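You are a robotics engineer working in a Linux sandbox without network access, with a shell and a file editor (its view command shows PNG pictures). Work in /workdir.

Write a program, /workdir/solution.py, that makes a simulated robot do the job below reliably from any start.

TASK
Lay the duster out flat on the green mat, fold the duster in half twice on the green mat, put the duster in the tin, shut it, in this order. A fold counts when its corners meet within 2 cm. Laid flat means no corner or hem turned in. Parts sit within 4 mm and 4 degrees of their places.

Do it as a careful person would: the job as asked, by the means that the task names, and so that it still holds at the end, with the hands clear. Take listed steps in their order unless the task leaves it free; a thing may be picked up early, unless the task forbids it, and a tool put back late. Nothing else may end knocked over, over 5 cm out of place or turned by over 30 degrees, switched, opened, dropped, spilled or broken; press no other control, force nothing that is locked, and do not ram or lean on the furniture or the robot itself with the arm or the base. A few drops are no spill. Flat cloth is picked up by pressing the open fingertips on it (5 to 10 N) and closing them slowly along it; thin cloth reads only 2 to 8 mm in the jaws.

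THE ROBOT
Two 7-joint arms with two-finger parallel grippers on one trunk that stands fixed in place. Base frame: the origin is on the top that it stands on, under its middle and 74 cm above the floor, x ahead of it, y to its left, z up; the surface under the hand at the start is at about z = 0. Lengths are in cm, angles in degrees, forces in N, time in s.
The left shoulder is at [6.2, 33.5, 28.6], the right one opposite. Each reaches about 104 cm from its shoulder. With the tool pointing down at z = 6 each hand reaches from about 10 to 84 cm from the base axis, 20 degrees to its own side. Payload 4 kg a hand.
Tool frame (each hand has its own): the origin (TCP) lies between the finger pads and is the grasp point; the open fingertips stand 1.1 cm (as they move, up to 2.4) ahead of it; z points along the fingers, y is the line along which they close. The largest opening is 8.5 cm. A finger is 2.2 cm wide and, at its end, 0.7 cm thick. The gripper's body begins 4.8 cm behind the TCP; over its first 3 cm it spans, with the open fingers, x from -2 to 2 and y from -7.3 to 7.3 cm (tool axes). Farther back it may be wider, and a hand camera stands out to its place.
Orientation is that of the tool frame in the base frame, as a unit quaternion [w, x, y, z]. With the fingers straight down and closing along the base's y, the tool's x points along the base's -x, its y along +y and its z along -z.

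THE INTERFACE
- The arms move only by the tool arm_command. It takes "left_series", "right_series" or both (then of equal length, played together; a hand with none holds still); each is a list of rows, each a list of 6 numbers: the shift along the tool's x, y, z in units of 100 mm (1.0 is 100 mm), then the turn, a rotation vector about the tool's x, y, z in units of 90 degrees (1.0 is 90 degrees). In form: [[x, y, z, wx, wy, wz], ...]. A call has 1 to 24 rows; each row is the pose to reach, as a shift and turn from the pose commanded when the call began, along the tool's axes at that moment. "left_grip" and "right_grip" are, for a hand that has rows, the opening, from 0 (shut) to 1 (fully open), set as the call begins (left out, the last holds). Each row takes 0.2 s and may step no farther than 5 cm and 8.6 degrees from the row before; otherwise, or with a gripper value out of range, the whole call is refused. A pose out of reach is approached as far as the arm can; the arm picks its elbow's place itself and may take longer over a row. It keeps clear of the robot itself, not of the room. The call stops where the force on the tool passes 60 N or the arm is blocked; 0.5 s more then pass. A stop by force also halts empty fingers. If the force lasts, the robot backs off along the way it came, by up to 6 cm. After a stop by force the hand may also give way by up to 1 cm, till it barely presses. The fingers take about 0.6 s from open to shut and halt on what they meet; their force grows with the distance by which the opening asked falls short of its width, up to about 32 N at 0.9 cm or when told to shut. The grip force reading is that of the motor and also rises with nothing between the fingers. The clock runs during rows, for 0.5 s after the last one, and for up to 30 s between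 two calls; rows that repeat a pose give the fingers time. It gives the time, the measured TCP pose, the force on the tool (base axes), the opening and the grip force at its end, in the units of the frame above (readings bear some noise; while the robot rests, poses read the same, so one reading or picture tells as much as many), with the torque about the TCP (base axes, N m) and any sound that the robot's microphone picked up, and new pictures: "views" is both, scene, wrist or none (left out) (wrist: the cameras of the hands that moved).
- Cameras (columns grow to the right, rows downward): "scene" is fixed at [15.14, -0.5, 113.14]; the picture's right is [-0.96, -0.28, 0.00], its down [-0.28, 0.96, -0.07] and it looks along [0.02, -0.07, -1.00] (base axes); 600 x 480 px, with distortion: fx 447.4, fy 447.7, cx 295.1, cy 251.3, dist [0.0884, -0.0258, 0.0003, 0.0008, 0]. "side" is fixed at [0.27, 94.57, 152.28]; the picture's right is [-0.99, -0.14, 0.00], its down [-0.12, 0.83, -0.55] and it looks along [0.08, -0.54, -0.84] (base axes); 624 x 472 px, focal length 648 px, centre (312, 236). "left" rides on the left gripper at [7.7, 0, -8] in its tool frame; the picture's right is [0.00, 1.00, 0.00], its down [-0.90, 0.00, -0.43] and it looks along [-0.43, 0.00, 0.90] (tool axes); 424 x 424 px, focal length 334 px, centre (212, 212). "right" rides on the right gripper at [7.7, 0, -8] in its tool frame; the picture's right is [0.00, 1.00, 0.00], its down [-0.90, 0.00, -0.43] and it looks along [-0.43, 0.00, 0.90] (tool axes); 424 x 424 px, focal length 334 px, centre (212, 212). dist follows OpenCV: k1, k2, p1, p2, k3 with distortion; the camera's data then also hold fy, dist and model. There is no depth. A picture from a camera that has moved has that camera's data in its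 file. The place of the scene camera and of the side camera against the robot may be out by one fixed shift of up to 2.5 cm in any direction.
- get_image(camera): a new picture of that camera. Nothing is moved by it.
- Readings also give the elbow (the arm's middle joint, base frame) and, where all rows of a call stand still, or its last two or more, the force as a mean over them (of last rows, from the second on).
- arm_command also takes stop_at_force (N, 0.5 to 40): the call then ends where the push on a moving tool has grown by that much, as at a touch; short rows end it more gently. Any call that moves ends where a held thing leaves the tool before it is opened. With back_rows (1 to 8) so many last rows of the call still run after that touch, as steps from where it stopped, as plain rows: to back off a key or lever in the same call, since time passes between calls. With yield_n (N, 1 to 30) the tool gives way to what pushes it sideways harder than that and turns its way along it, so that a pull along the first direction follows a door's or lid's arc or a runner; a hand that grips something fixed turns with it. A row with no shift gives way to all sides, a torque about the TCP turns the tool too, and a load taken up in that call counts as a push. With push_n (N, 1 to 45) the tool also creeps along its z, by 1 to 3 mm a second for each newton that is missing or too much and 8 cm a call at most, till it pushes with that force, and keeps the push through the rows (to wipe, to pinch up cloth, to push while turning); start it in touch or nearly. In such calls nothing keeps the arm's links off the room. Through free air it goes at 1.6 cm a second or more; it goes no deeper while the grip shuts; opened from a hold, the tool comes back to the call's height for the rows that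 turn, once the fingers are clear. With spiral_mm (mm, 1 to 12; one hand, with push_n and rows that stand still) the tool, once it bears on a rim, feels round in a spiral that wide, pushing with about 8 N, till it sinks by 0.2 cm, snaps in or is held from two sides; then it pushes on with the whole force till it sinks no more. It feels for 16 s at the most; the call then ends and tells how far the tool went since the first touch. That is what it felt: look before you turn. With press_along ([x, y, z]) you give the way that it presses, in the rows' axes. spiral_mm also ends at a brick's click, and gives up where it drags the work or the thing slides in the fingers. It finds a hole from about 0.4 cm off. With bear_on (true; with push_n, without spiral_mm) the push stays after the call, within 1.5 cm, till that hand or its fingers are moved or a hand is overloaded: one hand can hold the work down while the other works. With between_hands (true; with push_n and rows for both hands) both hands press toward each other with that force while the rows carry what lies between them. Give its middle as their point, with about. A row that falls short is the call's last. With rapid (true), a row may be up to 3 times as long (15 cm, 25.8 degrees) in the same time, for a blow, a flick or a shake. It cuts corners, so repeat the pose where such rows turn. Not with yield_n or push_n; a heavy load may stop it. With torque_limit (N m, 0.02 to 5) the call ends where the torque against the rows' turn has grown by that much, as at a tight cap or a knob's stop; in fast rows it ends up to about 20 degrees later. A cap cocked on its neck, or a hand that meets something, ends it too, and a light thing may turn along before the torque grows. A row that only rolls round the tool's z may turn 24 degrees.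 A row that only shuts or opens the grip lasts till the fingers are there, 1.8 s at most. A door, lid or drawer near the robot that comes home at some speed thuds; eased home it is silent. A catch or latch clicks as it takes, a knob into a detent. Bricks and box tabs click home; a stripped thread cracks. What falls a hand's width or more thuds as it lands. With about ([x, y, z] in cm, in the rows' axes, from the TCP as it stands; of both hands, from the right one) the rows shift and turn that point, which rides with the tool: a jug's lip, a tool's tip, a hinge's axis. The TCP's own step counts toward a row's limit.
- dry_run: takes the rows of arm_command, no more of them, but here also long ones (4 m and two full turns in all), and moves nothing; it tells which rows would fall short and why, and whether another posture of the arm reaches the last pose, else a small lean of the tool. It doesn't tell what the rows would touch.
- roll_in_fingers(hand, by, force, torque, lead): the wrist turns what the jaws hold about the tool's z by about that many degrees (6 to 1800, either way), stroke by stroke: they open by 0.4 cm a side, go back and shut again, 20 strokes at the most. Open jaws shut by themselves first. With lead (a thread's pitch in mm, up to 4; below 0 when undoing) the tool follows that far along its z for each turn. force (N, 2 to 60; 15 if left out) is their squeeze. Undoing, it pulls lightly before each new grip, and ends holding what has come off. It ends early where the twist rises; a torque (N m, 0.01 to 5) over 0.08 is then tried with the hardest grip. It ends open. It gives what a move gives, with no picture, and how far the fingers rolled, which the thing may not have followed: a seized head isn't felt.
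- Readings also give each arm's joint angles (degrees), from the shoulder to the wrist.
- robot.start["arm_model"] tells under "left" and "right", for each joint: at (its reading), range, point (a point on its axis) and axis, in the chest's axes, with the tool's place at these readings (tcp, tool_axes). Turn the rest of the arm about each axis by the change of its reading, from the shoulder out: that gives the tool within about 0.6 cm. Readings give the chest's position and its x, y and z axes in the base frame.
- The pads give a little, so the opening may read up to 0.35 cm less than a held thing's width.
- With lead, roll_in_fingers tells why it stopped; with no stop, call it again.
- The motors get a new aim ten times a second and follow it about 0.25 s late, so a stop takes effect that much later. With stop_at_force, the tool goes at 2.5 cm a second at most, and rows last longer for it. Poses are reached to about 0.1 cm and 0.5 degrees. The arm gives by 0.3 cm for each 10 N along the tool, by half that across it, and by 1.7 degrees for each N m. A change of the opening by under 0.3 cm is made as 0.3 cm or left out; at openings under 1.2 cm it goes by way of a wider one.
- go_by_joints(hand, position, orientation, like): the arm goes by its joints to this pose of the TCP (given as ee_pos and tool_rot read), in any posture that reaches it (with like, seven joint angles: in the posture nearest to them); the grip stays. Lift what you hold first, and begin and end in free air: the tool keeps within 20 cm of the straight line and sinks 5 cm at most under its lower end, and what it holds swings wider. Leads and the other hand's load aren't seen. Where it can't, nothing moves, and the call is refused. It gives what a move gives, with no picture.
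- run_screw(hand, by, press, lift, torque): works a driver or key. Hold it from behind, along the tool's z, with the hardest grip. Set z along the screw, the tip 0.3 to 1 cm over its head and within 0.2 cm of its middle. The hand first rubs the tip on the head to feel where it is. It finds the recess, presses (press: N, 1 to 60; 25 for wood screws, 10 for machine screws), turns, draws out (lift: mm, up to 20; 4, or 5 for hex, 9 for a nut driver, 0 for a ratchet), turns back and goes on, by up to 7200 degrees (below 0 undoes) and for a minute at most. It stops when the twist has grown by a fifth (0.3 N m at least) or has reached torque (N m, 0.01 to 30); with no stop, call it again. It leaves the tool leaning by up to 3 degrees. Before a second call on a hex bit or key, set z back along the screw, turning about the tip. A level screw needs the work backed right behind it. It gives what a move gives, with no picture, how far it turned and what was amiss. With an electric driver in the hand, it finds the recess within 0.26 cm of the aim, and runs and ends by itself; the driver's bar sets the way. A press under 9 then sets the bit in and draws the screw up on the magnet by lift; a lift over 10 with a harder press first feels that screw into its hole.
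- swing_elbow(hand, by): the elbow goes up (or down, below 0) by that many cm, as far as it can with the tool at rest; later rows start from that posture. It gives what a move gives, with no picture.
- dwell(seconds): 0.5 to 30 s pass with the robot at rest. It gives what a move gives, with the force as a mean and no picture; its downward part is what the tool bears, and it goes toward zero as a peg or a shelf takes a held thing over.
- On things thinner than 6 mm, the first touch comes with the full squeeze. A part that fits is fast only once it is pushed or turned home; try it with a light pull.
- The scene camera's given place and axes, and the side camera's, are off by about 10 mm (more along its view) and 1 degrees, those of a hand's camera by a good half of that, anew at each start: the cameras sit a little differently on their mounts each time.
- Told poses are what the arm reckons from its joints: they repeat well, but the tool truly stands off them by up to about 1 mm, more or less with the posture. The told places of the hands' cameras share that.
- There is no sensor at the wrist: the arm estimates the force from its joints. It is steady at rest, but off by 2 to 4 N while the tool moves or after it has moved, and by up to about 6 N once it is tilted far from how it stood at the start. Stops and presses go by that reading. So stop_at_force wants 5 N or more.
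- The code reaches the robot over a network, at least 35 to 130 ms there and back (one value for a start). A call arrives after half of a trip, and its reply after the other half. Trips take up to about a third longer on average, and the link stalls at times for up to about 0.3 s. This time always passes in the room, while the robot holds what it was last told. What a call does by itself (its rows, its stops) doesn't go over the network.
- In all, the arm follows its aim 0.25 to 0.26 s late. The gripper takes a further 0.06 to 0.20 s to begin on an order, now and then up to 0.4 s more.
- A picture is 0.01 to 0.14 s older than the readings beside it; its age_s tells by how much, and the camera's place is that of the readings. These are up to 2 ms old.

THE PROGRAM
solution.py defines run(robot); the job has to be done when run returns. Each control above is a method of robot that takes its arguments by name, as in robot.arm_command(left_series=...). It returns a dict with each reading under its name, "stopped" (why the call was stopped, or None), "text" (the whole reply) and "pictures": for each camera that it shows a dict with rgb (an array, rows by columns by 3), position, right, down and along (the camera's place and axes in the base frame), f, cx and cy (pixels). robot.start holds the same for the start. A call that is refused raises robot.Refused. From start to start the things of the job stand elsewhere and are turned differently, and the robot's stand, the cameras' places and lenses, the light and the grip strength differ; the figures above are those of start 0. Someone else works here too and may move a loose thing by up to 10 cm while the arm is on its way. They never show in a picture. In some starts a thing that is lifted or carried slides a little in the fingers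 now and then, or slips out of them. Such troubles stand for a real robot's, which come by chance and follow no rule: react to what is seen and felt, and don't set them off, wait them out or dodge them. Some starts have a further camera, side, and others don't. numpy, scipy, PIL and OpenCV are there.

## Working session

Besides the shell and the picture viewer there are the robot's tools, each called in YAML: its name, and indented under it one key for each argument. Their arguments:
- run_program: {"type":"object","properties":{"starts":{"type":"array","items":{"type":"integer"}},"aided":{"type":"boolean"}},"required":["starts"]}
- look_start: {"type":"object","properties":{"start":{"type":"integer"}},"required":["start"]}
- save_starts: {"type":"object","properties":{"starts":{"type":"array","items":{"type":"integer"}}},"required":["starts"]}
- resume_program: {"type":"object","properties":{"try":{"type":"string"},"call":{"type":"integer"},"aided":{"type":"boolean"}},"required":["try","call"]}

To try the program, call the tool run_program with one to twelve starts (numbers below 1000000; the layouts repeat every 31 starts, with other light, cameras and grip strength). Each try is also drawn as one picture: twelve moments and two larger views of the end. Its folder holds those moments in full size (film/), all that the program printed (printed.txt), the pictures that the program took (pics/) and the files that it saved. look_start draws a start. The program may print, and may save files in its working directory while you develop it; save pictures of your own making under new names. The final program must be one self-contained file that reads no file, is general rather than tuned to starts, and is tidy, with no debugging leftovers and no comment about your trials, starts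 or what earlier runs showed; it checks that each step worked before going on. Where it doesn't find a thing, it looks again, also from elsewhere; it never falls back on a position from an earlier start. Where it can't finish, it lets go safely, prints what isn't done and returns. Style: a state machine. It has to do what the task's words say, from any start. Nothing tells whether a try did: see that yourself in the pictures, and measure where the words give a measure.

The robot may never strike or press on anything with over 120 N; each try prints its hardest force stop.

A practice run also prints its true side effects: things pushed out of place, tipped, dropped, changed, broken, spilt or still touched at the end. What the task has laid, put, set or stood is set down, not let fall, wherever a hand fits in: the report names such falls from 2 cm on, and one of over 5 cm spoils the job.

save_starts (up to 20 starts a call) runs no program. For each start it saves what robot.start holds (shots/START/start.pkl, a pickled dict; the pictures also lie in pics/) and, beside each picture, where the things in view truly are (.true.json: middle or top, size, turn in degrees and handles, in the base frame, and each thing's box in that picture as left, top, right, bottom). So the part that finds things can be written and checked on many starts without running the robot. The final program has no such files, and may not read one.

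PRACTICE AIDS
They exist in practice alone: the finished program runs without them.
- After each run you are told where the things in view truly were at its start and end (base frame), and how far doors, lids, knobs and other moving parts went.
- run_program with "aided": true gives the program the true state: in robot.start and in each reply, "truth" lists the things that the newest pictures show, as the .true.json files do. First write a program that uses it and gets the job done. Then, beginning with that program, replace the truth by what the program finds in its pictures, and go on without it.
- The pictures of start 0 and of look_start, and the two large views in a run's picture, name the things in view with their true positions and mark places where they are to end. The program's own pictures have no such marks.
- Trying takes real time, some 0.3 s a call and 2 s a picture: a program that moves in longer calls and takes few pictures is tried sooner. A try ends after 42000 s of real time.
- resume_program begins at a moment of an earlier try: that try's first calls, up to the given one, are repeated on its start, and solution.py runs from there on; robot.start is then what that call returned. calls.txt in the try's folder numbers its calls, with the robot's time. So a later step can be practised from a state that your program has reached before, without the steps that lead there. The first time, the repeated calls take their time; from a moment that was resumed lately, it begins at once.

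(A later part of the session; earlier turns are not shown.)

```bash
cd /workdir; ls; ls dev; wc -l dev/*.py | tail -40; cat mk.sh; ls runs 2>/dev/null | tail -3
```

```text
__pycache__
c.py
cal1.pkl
cal31.pkl
cal35.pkl
cal4.pkl
cal8.pkl
common.py
dev
dev_016
dev_025
dev_028
dev_029
dev_030
dev_031
dev_037
dev_038
dev_039
dev_040
dev_041
dev_043
drift.py
e.py
e1.py
e2.py
e3.py
f19.txt
f3.txt
ff.sh
final.py
fl.py
k1.py
k2.py
k3.py
k4.py
k5.py
ld.py
lg.py
m.png
m0.png
m1.png
m2.png
mk.sh
mon.py
o.py
off.py
pics
pk.py
runs
shots
show.py
show2.py
sl.py
solution.py
st.py
start0
sub.py
sw.py
t1.py
t10.py
t11.py
t12.py
t13.py
t14.py
t15.py
t16.py
t17.py
t18.py
t19.py
t2.py
t20.py
t21.py
t22.py
t23.py
t24.py
t25.py
t26.py
t27.py
t3.py
t4.py
t5.py
t6.py
t7.py
t8.py
t9.py
tr.py
v.py
w.py
z.py
arms.py
cloth.py
core.py
eyes.py
fake.py
flat.py
fold.py
fold2.py
fold3.py
fold4.py
full.py
hands.py
lay1.py
lid1.py
lid2.py
main.py
old
sc1.py
sc2.py
scene.py
sight.py
spy.py
st4.py
st5.py
st6.py
st7.py
st8.py
st9.py
tin.py
tri.py
two.py
x3.py
   219 dev/arms.py
   127 dev/cloth.py
   241 dev/core.py
    51 dev/eyes.py
    91 dev/fake.py
   162 dev/flat.py
    50 dev/fold.py
    60 dev/fold2.py
    40 dev/fold3.py
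    47 dev/fold4.py
     1 dev/full.py
   234 dev/hands.py
    62 dev/lay1.py
    12 dev/lid1.py
    21 dev/lid2.py
   176 dev/main.py
    50 dev/sc1.py
    86 dev/sc2.py
   126 dev/scene.py
   206 dev/sight.py
    28 dev/spy.py
    33 dev/st4.py
    43 dev/st5.py
    24 dev/st6.py
    43 dev/st7.py
    50 dev/st8.py
    37 dev/st9.py
   154 dev/tin.py
   134 dev/tri.py
   100 dev/two.py
    68 dev/x3.py
  2776 total
cd /workdir/dev; cat core.py sight.py cloth.py arms.py eyes.py scene.py hands.py flat.py fold.py tin.py main.py > ../final.py
if [ -n "$1" ]; then cat ../final.py spy.py x3.py $1.py > ../solution.py; else cp ../final.py ../solution.py; fi; cd ..; python3 -m py_compile solution.py
fake_start7
fake_start8
fake_start9
```

```bash
cd /workdir; cp -r dev dev_044; cat dev/core.py dev/hands.py
```

```text
from collections import namedtuple
from itertools import product

import cv2
import numpy as np
from scipy.ndimage import gaussian_filter1d, maximum_filter1d
from scipy.optimize import least_squares, minimize
from scipy.spatial.transform import Rotation as Rot

# ---------------------------------------------------------------- geometry

HANDS = ("left", "right")
OTHER = {"left": "right", "right": "left"}
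SHOULDER = {"left": np.array([6.0, 33.0, 28.6]), "right": np.array([6.0, -33.0, 28.6])}
UPPER_ARM, FOREARM, WRIST_TO_TCP = 42.1, 31.5, 31.0
JOINT_SIGNS = np.array([-1, 1, 1, 1, 1, 1, 1])
TCP_TO_TIP = 2.3
FULL_OPENING, FINGER, FINGER_LINK = 8.5, 0.7, 5.7
SAFE_GAP = 2.5
UP = np.array([0, 0, 1.0, 0, 0, 0])

# Balls that enclose the hand: x, y, z in the tool frame, and radius.
HAND_BALLS = np.array([
    [0, 1.8, 0.6, 1.3], [0, -1.8, 0.6, 1.3], [0, 2.4, -2.2, 1.7], [0, -2.4, -2.2, 1.7],
    [0, 4.6, -6.3, 2.5], [0, -4.6, -6.3, 2.5], [0, 0, -6.3, 2.8], [0, 0, -11, 4.4], [-4.2, 0, -10.5, 2.6],
    [7.9, 0, -9.3, 2.2], [4.8, 2.6, -15, 2.7], [4.8, -2.6, -15, 2.7],
    [0, 0, -17.5, 4.3], [0, 0, -24, 4.3], [0, 0, -31, 5.5]])

# The robot's fixed parts as rods: one end, other end, radius.
FIXED_RODS = [((6, 33, 0), (6, 33, 16), 4.8), ((6, -33, 0), (6, -33, 16), 4.8),
              ((6, 33, 16), (6, 33, 29), 6.2), ((6, -33, 16), (6, -33, 29), 6.2),
              ((0, 0, -1), (0, 0, 0), 5.6), ((0, 0, 0), (0, 0, 9), 3.2), ((6.6, -2.2, 12), (6.6, 2.2, 12), 1.5),
              ((6.6, 2.2, 12), (-10, 2.2, 12), 1.5), ((6.6, -2.2, 12), (-10, -2.2, 12), 1.5),
              ((0, 0, 12), (-16, 0, 74), 2.8)]


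def unit(deg):
    return np.array([np.cos(np.radians(deg)), np.sin(np.radians(deg))])


def heading(v):
    return np.degrees(np.arctan2(v[1], v[0]))


def nearest(angle, to, period=360):
    return to + (angle - to + period / 2) % period - period / 2


def dist(a, b):
    return float(np.linalg.norm(np.asarray(a, float) - b))


def pose(xy, z, yaw, lean=0.0, toward=0.0):
    """Fingertip place, heading of the hand's camera side, and lean of the hand's body."""
    return np.r_[xy[0], xy[1], z, yaw, lean * unit(toward)]


def turned(p, xy, turn):
    """Pose p, taken level to another place and turned about the upright."""
    return pose(xy, p[2], p[3] + turn, np.hypot(*p[4:]), heading(p[4:]) + turn)


def lean_matrix(p):
    return Rot.from_rotvec(np.c_[-p[:, 5], p[:, 4], np.zeros(len(p))], degrees=True).as_matrix()


def frames(poses):
    """TCP places and tool rotations of poses."""
    p = np.atleast_2d(poses)
    turn = Rot.from_euler("z", p[:, 3:4], degrees=True).as_matrix() * [1, -1, -1]
    rot = lean_matrix(p) @ turn
    return p[:, :3] - TCP_TO_TIP * rot[:, :, 2], rot


def posture(hand, poses):
    """Elbow-up joint angles (degrees, signs of the left arm), elbows and wrists of poses."""
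    tcp, rot = frames(poses)
    wrist = tcp - WRIST_TO_TCP * rot[:, :, 2]
    v = wrist - SHOULDER[hand]
    span = np.linalg.norm(v, axis=1)
    swing = np.arctan2(v[:, 1], v[:, 0])
    bend = np.arccos(np.clip((span**2 - UPPER_ARM**2 - FOREARM**2) / (2 * UPPER_ARM * FOREARM), -1, 1))
    lift = np.arccos(v[:, 2] / span) - np.arctan2(FOREARM * np.sin(bend), UPPER_ARM + FOREARM * np.cos(bend))
    upper = Rot.from_euler("ZY", np.c_[swing, lift]).as_matrix()[:, :, 2]
    m = Rot.from_euler("ZY", np.c_[swing, lift + bend]).as_matrix().transpose(0, 2, 1) @ (rot * [-1, -1, 1])
    angles = np.c_[-swing, lift, 0 * lift, bend, np.arctan2(m[:, 1, 2], m[:, 0, 2]),
                   np.arccos(np.clip(m[:, 2, 2], -1, 1)), np.arctan2(m[:, 2, 1], -m[:, 2, 0])]
    angles = np.degrees(angles)
    angles[:, 6] = nearest(angles[:, 6], -angles[:, 0] - np.atleast_2d(poses)[:, 3])
    return angles, SHOULDER[hand] + UPPER_ARM * upper, wrist


def foresee(hand, angles, poses):
    """Joint angles and elbows along poses, each reached with the least motion of the joints, as the arm does it."""
    q, course = np.radians(angles) * JOINT_SIGNS, []
    for wrist, goal in zip(posture(hand, poses)[2], frames(poses)[1] * [-1, -1, 1]):
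        for _ in range(2):
            rot, axes = np.eye(3), []
            for k, angle in enumerate(q):
                axes.append(rot[:, 2 - k % 2])
                rot = Rot.from_rotvec(angle * axes[-1]).as_matrix() @ rot
            elbow, fore = SHOULDER[hand] + UPPER_ARM * axes[2], FOREARM * axes[4]
            levers = [elbow + fore - SHOULDER[hand]] * 3 + [fore] + [0 * fore] * 3
            error = np.r_[wrist - elbow - fore, Rot.from_matrix(goal @ rot.T).as_rotvec()]
            q = q + np.linalg.pinv(np.c_[np.cross(axes, levers), axes].T) @ error
        course.append(np.r_[np.degrees(q) * JOINT_SIGNS, elbow])
    return np.hsplit(np.array(course), [7])


def unwound(hand, poses):
    """Poses with their yaw counted so that the last joint is within half a turn of its middle."""
    p = np.array(poses, float)
    p[..., 3] += 360 * np.round(posture(hand, p)[0][:, 6] / 360).reshape(p.shape[:-1])
    return p


def roll_excess(hand, xy, yaw):
    """By how much an upright hand's yaw has to change for its last joint to stay well within range."""
    roll = posture(hand, pose(xy, 10, yaw))[0][0, 6]
    return roll - np.clip(roll, -155, 155)


def joint_margin(hand, poses):
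    """Degrees left to the nearest joint limit or awkward posture."""
    q = posture(hand, poses)[0]
    return np.min([141 - q[:, 3], q[:, 3] - 15, q[:, 5] - 8, 114 - q[:, 5],
                   170 - abs(q[:, 6]), 110 - abs(q[:, 4])], axis=0)


def balls_round(hand, tcp, rot, elbow):
    """Centres (pose, ball, xyz) and radii of balls round the hand, forearm and upper arm."""
    wrist = tcp - WRIST_TO_TCP * rot[:, :, 2]
    parts = [tcp[:, None] + np.einsum("nij,bj->nbi", rot, HAND_BALLS[:, :3]),
             np.stack([wrist + (elbow - wrist) * t for t in (0.25, 0.5, 0.75, 1)], 1),
             np.stack([elbow + (SHOULDER[hand] - elbow) * t for t in (0.2, 0.4, 0.6)], 1)]
    return np.concatenate(parts, 1), np.r_[HAND_BALLS[:, 3], 4.5, 4.5, 5.5, 6.5, 6.0, 5.5, 5.5]


def arm_balls(hand, poses, elbow=None):
    return balls_round(hand, *frames(poses), posture(hand, poses)[1] if elbow is None else np.atleast_2d(elbow))


def swept_balls(hand, stops):
    """Balls round the arm while its joints turn evenly from one set of angles to the next."""
    q = np.linspace(stops[:-1], stops[1:], 20).reshape(-1, 7) * JOINT_SIGNS
    upper = Rot.from_euler("ZYZ", q[:, :3], degrees=True)
    fore = upper * Rot.from_euler("YZ", q[:, 3:5], degrees=True)
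    rot = (fore * Rot.from_euler("YZ", q[:, 5:], degrees=True)).as_matrix() * [-1, -1, 1]
    elbow = SHOULDER[hand] + upper.apply([0, 0, UPPER_ARM])
    return balls_round(hand, elbow + fore.apply([0, 0, FOREARM]) + WRIST_TO_TCP * rot[:, :, 2], rot, elbow)


def rod_distance(points, a, b):
    a, ab = np.asarray(a, float), np.subtract(b, a)
    t = np.clip((points - a) @ ab / (ab @ ab), 0, 1)
    return np.linalg.norm(points - a - t[..., None] * ab, axis=-1)


def ball_gap(first, second):
    (a, ra), (b, rb) = first, second
    gaps = np.linalg.norm(a[:, :, None] - b[:, None], axis=-1) - ra[:, None] - rb
    return gaps.min(axis=(1, 2))


class Rect:
    """A rectangle that lies level, with the height of its top."""

    def __init__(self, centre, yaw, size, top=0.0):
        self.centre, self.yaw, self.top = np.array(centre[:2], float), float(yaw), top
        self.size = np.broadcast_to(np.asarray(size, float), 2)

    def axes(self):
        return np.array([unit(self.yaw), unit(self.yaw + 90)])

    def at(self, u, v):
        return self.centre + np.array([u, v]) @ self.axes()

    def facing(self, yaw):
        """The same rectangle, with its first axis the one nearest to yaw."""
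        quarters = round((nearest(self.yaw, yaw, 90) - self.yaw) / 90)
        return Rect(self.centre, self.yaw + 90 * quarters, np.roll(self.size, quarters), self.top)

    def corners(self):
        return np.array([self.at(*(self.size / 2 * s)) for s in ((1, 1), (-1, 1), (-1, -1), (1, -1))])

    def rim(self, count=3):
        """Points round the outline, so many to a side."""
        corners = self.corners()
        return np.vstack([np.linspace(a, b, count, endpoint=False) for a, b in zip(corners, np.roll(corners, -1, 0))])

    def outside(self, xy):
        """Signed distance of points from the outline, below zero inside."""
        d = abs((np.asarray(xy)[..., :2] - self.centre) @ self.axes().T) - self.size / 2
        return np.linalg.norm(np.maximum(d, 0), axis=-1) + np.minimum(d.max(axis=-1), 0)

    def gap(self, points):
        return np.hypot(np.maximum(self.outside(points), 0), np.maximum(points[..., 2] - self.top, 0))


def clearance(hand, poses, boxes=()):
    """Smallest gap of the arm to the table, the robot's fixed parts, its own upper arm and boxes."""
    centres, radii = arm_balls(hand, poses)
    n = len(HAND_BALLS)
    gaps = [(centres[:, 2:, 2] - radii[2:]).min(1) + 1.0,
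            ball_gap((centres[:, :n - 1], radii[:n - 1]), (centres[:, -3:], radii[-3:]))]
    gaps += [(rod_distance(centres[:, :-2], a, b) - r - radii[:-2]).min(1) for a, b, r in FIXED_RODS]
    gaps += [(box.gap(centres) - radii).min(1) for box in boxes]
    return np.min(gaps, axis=0)


def room_for(hand, poses, boxes, other=None):
    """Gap (cm) of poses to everything, the other arm's balls included; limits count as gaps."""
    gaps = [clearance(hand, poses, boxes), 1 + joint_margin(hand, poses) / 3,
            (56 - np.linalg.norm(np.atleast_2d(poses)[:, 4:], axis=1)) / 4]
    if other is not None:
        gaps.append(ball_gap(arm_balls(hand, poses), other))
    return np.min(gaps, axis=0)


SWERVES = np.array([(0, 0, 0, yaw, x, y) for yaw in range(-40, 41, 20) for x in range(-40, 41, 8)
                    for y in range(-40, 41, 8) if np.hypot(x, y) <= 42], float)
SWERVE_COST = ((SWERVES / [1, 1, 1, 40, 24, 24])**2).sum(1)
SWERVE_STEP = (SWERVES[:, None, 3:] - SWERVES[:, 3:]) / [20, 8, 8]
SWERVE_STEP = np.where(abs(SWERVE_STEP).max(-1) > 1, np.inf, 0.4 * (SWERVE_STEP**2).sum(-1))


def swerve(hand, poses, boxes, other, fixed_end):
    """Leans and turns the hand along a fingertip path as little as keeps the arm clear."""
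    cost, came_from = np.where(SWERVE_COST == 0, 0, np.inf), []
    for i in range(1, len(poses)):
        beside = other and (other[0][[min(i, len(other[0]) - 1)]], other[1])
        room = room_for(hand, poses[i] + SWERVES, boxes, beside)
        total = cost[:, None] + SWERVE_STEP
        came_from.append(total.argmin(0))
        cost = total.min(0) + SWERVE_COST + 3 * np.maximum(SAFE_GAP - room, 0)**2
    chosen = [SWERVE_COST.argmin() if fixed_end else cost.argmin()]
    for back in came_from[::-1]:
        chosen.append(back[chosen[-1]])
    offsets = SWERVES[chosen[::-1]]
    offsets[1:-1] = (offsets[:-2] + 2 * offsets[1:-1] + offsets[2:]) / 4
    return poses + offsets


# ---------------------------------------------------------------- taking hold of cloth

# How far in from the edge the fingers stand, their opening and push, by how much the ridge that they gather is
# turned from the inward direction, and how far along that ridge they are set off. Two fingers on the cloth gather
# its top layer alone; to gather all, one stands on the mat beside it, lower by the layers' thickness.
Pinch = namedtuple("Pinch", "depth opening push askew aside layers", defaults=[0, 0.0, 0.0])
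ON_TOP = Pinch(3.0, 3.6, 7.5)
AT_HEM = Pinch(2.0, 3.6, 7.5)
AT_CORNER = Pinch(1.7, 4.0, 7.0, 45, 3.7)
AT_CREASE = Pinch(1.1, 3.6, 7.5, 90, 0.0, 0.25)
AT_PACKET = Pinch(1.7, 5.7, 10.0, 90, 0.0, 0.6)
PRESSING = Pinch(4.0, 0.6, 5.0)
LEANS = np.array([pose((0, 0), 0, 0, lean, toward) for lean in (12, 26) for toward in range(0, 360, 45)] + [0 * UP])
# The hand that takes an edge by its faces: how far it reaches in, its opening, its tilt about the edge, its lean along
# it, and its roll while it goes in under the raised corner.
SCOOP_DEPTH, SCOOP_OPENING, SCOOP_TILT, SCOOP_LEAN, SCOOP_ROLL = 3.5, 7.0, -45.0, 15.0, 32.0
SCOOP_ENTRY = 4.8
# The hand that raises the corner: how far from the crease it pinches, and how it turns and leans to make way.
RAISE_ASIDE, RAISE_TURN, RAISE_LEAN = 0.9, -25.0, np.array([34.0, -14.0])
# Its distance from the edge and from the crease, its height, and the share of that turn and lean.
RAISE_PATH = ((2.8, 1.1, 2.5, 0.3), (3.3, 1.5, 4.3, 0.65), (4.0, 2.0, 6.0, 1))
LOWER_PATH = ((3.3, 1.6, 4.6, 1), (2.8, 1.1, 2.6, 1))
LEAVE_PATH = ((5, 0.5, 5.5, 1), (9, -1, 12, 0.7))


def edge_on(place, z, inward, opening, tilt, roll=0.0):
    """The pose of the right hand, tilted about an edge, that has its outer fingertip at a place and height."""
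    along, way = np.r_[unit(inward - 90), 0], np.r_[unit(inward), 0]
    turns = Rot.from_rotvec([-tilt * along, SCOOP_LEAN * way, roll * UP[:3]], degrees=True)
    side, across, body = (turns[0] * turns[1] * turns[2]).apply([along, way, UP[:3]])
    drawn_back = FINGER_LINK - np.sqrt(FINGER_LINK**2 - max(opening / 2 - FINGER, 0)**2)
    middle = np.r_[place, z] + opening / 2 * across - drawn_back * body
    p = pose(middle, middle[2], 0, np.degrees(np.arccos(body[2])), heading(body))
    p[3] = heading(lean_matrix(p[None])[0].T @ side)
    return unwound("right", p)


class Hands:
    """The ways in which a hand takes, carries and lets go of cloth."""

    def __init__(self, arms, eyes, scene):
        self.arms, self.eyes, self.scene = arms, eyes, scene
        self.wary = True

    def options(self, hand, tip, pinch, later=()):
        """Poses with both fingertips level for a pinch at a tip, the best first, and their costs.

        later holds the (place, turn) pairs that the hand is to go on to.
        """
        axis = tip.inward + pinch.askew
        spot = tip.place + pinch.depth * unit(tip.inward) + pinch.aside * unit(axis)
        twists = (0, -10, 10) if pinch.aside else (0, -12, 12, -24, 24)
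        side, twist, lean = np.array(list(product((0, 180), twists, range(-22, 33, 6)))).T
        heights = 0.3 + self.scene.support(spot) + 1.1 * np.sin(np.radians(abs(lean)))
        poses = unwound(hand, [pose(spot, z, axis + s + t, l, axis + t) for z, s, t, l in zip(heights, side, twist, lean)])
        room = np.minimum(room_for(hand, poses, self.arms.boxes), room_for(hand, poses + 9 * UP, self.arms.boxes) + 1)
        cost = (twist / 24)**2 + (lean / 14)**2 + (pinch.aside > 0) * (np.minimum(lean, 0) / 6)**2
        cost = cost + 2 * np.maximum(1.5 - room, 0)**2
        for (xy, turn), yaw in product(later, np.unique(poses[:, 3])):
            ends = pose(xy, 2.5, yaw + turn) + LEANS
            cramped = max(2 - room_for(hand, ends, self.arms.boxes).max(), 0)
            cost[poses[:, 3] == yaw] += (roll_excess(hand, xy, yaw + turn) / 8)**2 + cramped**2 / 2
        return poses[cost.argsort()], np.sort(cost)

    def nearer_hand(self, tip, pinch, later, rather):
        """The hand that can best work alone at a tip, its pose there and the cost of that."""
        best = {hand: [column[0] for column in self.options(hand, tip, pinch, later)] for hand in HANDS}
        hand = min(HANDS, key=lambda h: best[h][1] + 2 * (h != rather))
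        return hand, *best[hand]

    def hover(self, hand, p, opening):
        """Takes the hand over pose p, with its camera nearly above the fingertips' place, and looks."""
        over = np.array([p + pose(-back * unit(p[3]), 11, 0) for back in (5, 2.5, 0)])
        room = room_for(hand, over, self.arms.boxes, self.arms.balls(OTHER[hand]))
        self.arms.travel(hand, over[np.minimum(room, 1.5).argmax()], grip={hand: opening})
        return Outline([self.eyes.snap(hand, close=True)], p[:2], 9)

    def compare(self, close, outline):
        """Gives a step up if the duster has been moved since it was planned, but not twice running."""
        self.wary = not (self.wary and close.differs(outline))
        if not self.wary:
            raise Trouble("the duster is not where it was")

    def take(self, hand, p, tip, pinch, outline):
        """Looks again at a tip of the outline and pinches the cloth there."""
        for attempt in range(3):
            close = self.hover(hand, p, pinch.opening)
            again = close.tip_near(tip.place, 2.5) if tip.quality > 0 else None
            if again is not None:
                p = p + pose(again.place - tip.place, 0, 0)
                tip = again
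            elif attempt == 0 and not self.arms.holds(OTHER[hand]):
                self.compare(close, outline)
            if self.arms.pinch(hand, p, pinch.opening, pinch.push + attempt):
                return
            self.back_off(hand, p, tip.inward, pinch.opening)
            p, pinch = p + pose(0.8 * unit(tip.inward), 0, 0), pinch._replace(opening=pinch.opening + 0.5)
        raise Trouble("the duster does not come into the fingers")

    def take_layers(self, hand, inside, inward, pinch, outline):
        """Pinches all layers at a fold, which lies straight outward from a place inside the outline."""
        def upon(seen):
            spot = seen.rim_toward(inside, inward + 180) + pinch.depth * unit(inward)
            tilt = np.degrees(pinch.layers / (pinch.opening + FINGER))
            return unwound(hand, pose(spot, 0.5, inward - 90, tilt, inward + 180))

        p = upon(outline)
        for attempt in range(4):
            close = self.hover(hand, p, pinch.opening)
            if attempt == 0:
                self.compare(close, outline)
            p = upon(close) if close.area > 20 else p
            if self.arms.pinch(hand, p, pinch.opening, pinch.push, inward) and self.arms.width(hand) > 0.7 * pinch.layers - 0.13:
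                return
            self.back_off(hand, p, inward, pinch.opening)
            pinch = pinch._replace(depth=pinch.depth + 0.1, opening=pinch.opening + 0.2)
        raise Trouble("the duster does not come into the fingers")

    def back_off(self, hand, p, inward, opening):
        """Lets go after a pinch at pose p, stroking outward what it has pushed in."""
        self.arms.hold([hand], 2, grip={hand: opening})
        self.arms.move({hand: [p + UP, p + pose(-2 * unit(inward), 1, 0), p + 6 * UP]}, step=1.5)

    def scoop(self, outline, shape, aside):
        """Takes all layers at a shape's near edge by their faces, so far aside of its crease; gives the edge's place.

        The left hand raises the crease's corner. The right goes in beneath it and slides along under the edge.
        """
        def reaching(aside, depth, z=1.3, opening=SCOOP_OPENING, tilt=SCOOP_TILT, roll=0):
            return edge_on(corner + depth * way + aside * side, z, shape.yaw, opening, tilt, roll)

        def raising(path):
            return [np.r_[corner + depth * way + aside * side, z, yaw + share * RAISE_TURN, share * RAISE_LEAN @ shape.axes()]
                    for depth, aside, z, share in path]

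        def close(*widths):
            for width in widths:
                arms.play({"right": np.tile(reaching(aside, SCOOP_DEPTH, opening=max(width, 0.3)), (3, 1))}, grip={"right": width})

        arms, (way, side) = self.arms, shape.axes()
        edge = outline.rim_toward(shape.at(0, aside - FOLDED / 2), shape.yaw + 180)
        corner, entry = edge - aside * side, [(-13, 9, -12), (-4, 2.5, -38), (-1.5, 1.3, SCOOP_TILT), (SCOOP_DEPTH, 1.3, SCOOP_TILT)]
        entry = [reaching(SCOOP_ENTRY, depth, z, tilt=tilt, roll=SCOOP_ROLL) for depth, z, tilt in entry]
        arms.travel("right", entry[0], grip={"right": SCOOP_OPENING})
        self.take_layers("left", corner + 6 * way + RAISE_ASIDE * side, shape.yaw, AT_CREASE, outline)
        yaw = arms.where("left")[3]
        self.make_sure(arms.move({"left": raising(RAISE_PATH)}, step=1.0, turn=4), "left")
        under = (arms.move({"right": entry[1:3]}, step=2.0, stop_at_force=15)
                 and arms.move({"right": entry[3]}, step=1.0, stop_at_force=15))
        slide = [reaching((aside + SCOOP_ENTRY) / 2, SCOOP_DEPTH, roll=SCOOP_ROLL / 2), reaching(aside, SCOOP_DEPTH)]
        arms.move({"left": raising(LOWER_PATH), "right": slide if under else entry[0]}, step=0.8, turn=4)
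        if under:
            close(4.5, 2.5)
        arms.hold(["left"], 2, grip={"left": 2.4})
        arms.move({"left": raising(LEAVE_PATH)})
        if under:
            close(1.2, 0)
        self.scene.park("left")
        if not arms.holds("right") or arms.width("right") < 0.15:
            if under:
                close(2.5)
                arms.move({"right": [reaching(aside, depth, z, 2.5, tilt) for depth, z, tilt in ((-1, 1.5, -42), (-3, 5, -30), (-3, 11, 0))]}, step=1.2)
            raise Trouble("the duster's edge does not come between the fingers")
        return edge

    def make_sure(self, arrived, *hands):
        """Makes sure that hands which carry the duster have arrived and still hold it."""
        if not all(self.arms.holds(hand) for hand in hands):
            raise Trouble("the duster slipped out of the fingers")
        if not arrived:
            raise Trouble("the hands were stopped on their way")

    def carry(self, routes, step=2.5, **options):
        self.make_sure(self.arms.glide(routes, fixed_end=False, step=step, **options), *routes)

    def lift(self, *hands):
        self.arms.glide({hand: self.arms.where(hand) + 10 * UP for hand in hands}, fixed_end=False)


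class Pair:
    """Both hands holding the duster, on a line that runs from the right hand to the left."""

    def __init__(self, hands, tips, pinches, later):
        """Plans the grips; later holds, by hand, the (place, turn) pairs that it is to go on to."""
        self.hands, self.arms, self.tips, self.pinches = hands, hands.arms, tips, pinches
        self.along = nearest(heading(tips["left"].place - tips["right"].place), 45)
        (lefts, left_cost), (rights, right_cost) = (hands.options(h, tips[h], pinches[h], later[h]) for h in HANDS)
        i, k, apart = np.indices((10, 10, 3)).reshape(3, -1) * [[1], [1], [12]]
        leaning = rights[k] + np.outer(apart, pose((0, 0), 0, 0, 1, self.along + 180))
        gaps = [ball_gap(arm_balls("left", lefts[i] + z * UP), arm_balls("right", leaning)) for z in (0, 9)]
        cramped = np.maximum(1.5 - np.min(gaps + [room_for("right", leaning, self.arms.boxes) + 1], axis=0), 0)
        cost = left_cost[i] + right_cost[k] + 2 * cramped**2 + (apart / 16)**2
        best = cost.argmin()
        self.cost, self.apart, self.poses = cost[best], apart[best], {"left": lefts[i[best]], "right": rights[k[best]]}

    def take(self, outline):
        arms = self.arms
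        self.hands.scene.park("left")
        self.hands.take("right", self.poses["right"], self.tips["right"], self.pinches["right"], outline)
        self.hands.carry({"right": arms.where("right") + pose((0, 0), 0.4, 0, self.apart, self.along + 180)})
        self.hands.take("left", self.poses["left"], self.tips["left"], self.pinches["left"], outline)
        left, right = (arms.where(hand) for hand in HANDS)
        self.middle, self.span = (left + right)[:2] / 2, dist(left[:2], right[:2])
        self.along = nearest(heading((left - right)[:2]), self.along)
        self.yaws = {"left": left[3] - self.along, "right": right[3] - self.along}
        self.apart = np.clip(1.5 * (20 - self.span), 0, 16)

    def routes(self, stops):
        """Poses for stops of (middle, height, heading of the line, lean to its left)."""
        return {hand: [pose(middle + side * self.span / 2 * unit(along), z, along + self.yaws[hand], lean, along + 90)
                       + pose((0, 0), 0, 0, side * self.apart, along) for middle, z, along, lean in stops]
                for hand, side in (("left", 1), ("right", -1))}

    def go(self, stops, **options):
        self.hands.carry(self.routes(stops), **options)
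        self.middle, _, self.along, _ = stops[-1]

    def stretch(self, most):
        """Draws the hands apart till the cloth between them is taut."""
        goal = self.arms.where("left") + pose((most - self.span) * unit(self.along), 0, 0)
        self.arms.move({"left": goal}, step=0.35, stop_at_force=5)
        self.span = dist(*(self.arms.where(hand)[:2] for hand in HANDS))
        self.apart = np.clip(1.5 * (20 - self.span), 0, 16)

    def release(self, ahead=0.0):
        """Opens the fingers a little, strokes the freed edge down to the line's left and lifts the hands."""
        self.arms.hold(HANDS, 3, grip=dict.fromkeys(HANDS, 2.3))
        if ahead:
            way = unit(self.along + 90)
            self.arms.glide({hand: [self.arms.where(hand) * (1 - UP) + pose(d * way, z, 0) for d, z in ((1.5, 1.0), (ahead, 0.7))]
                             for hand in HANDS}, fixed_end=False, step=1.2)
        self.hands.lift(*HANDS)
```

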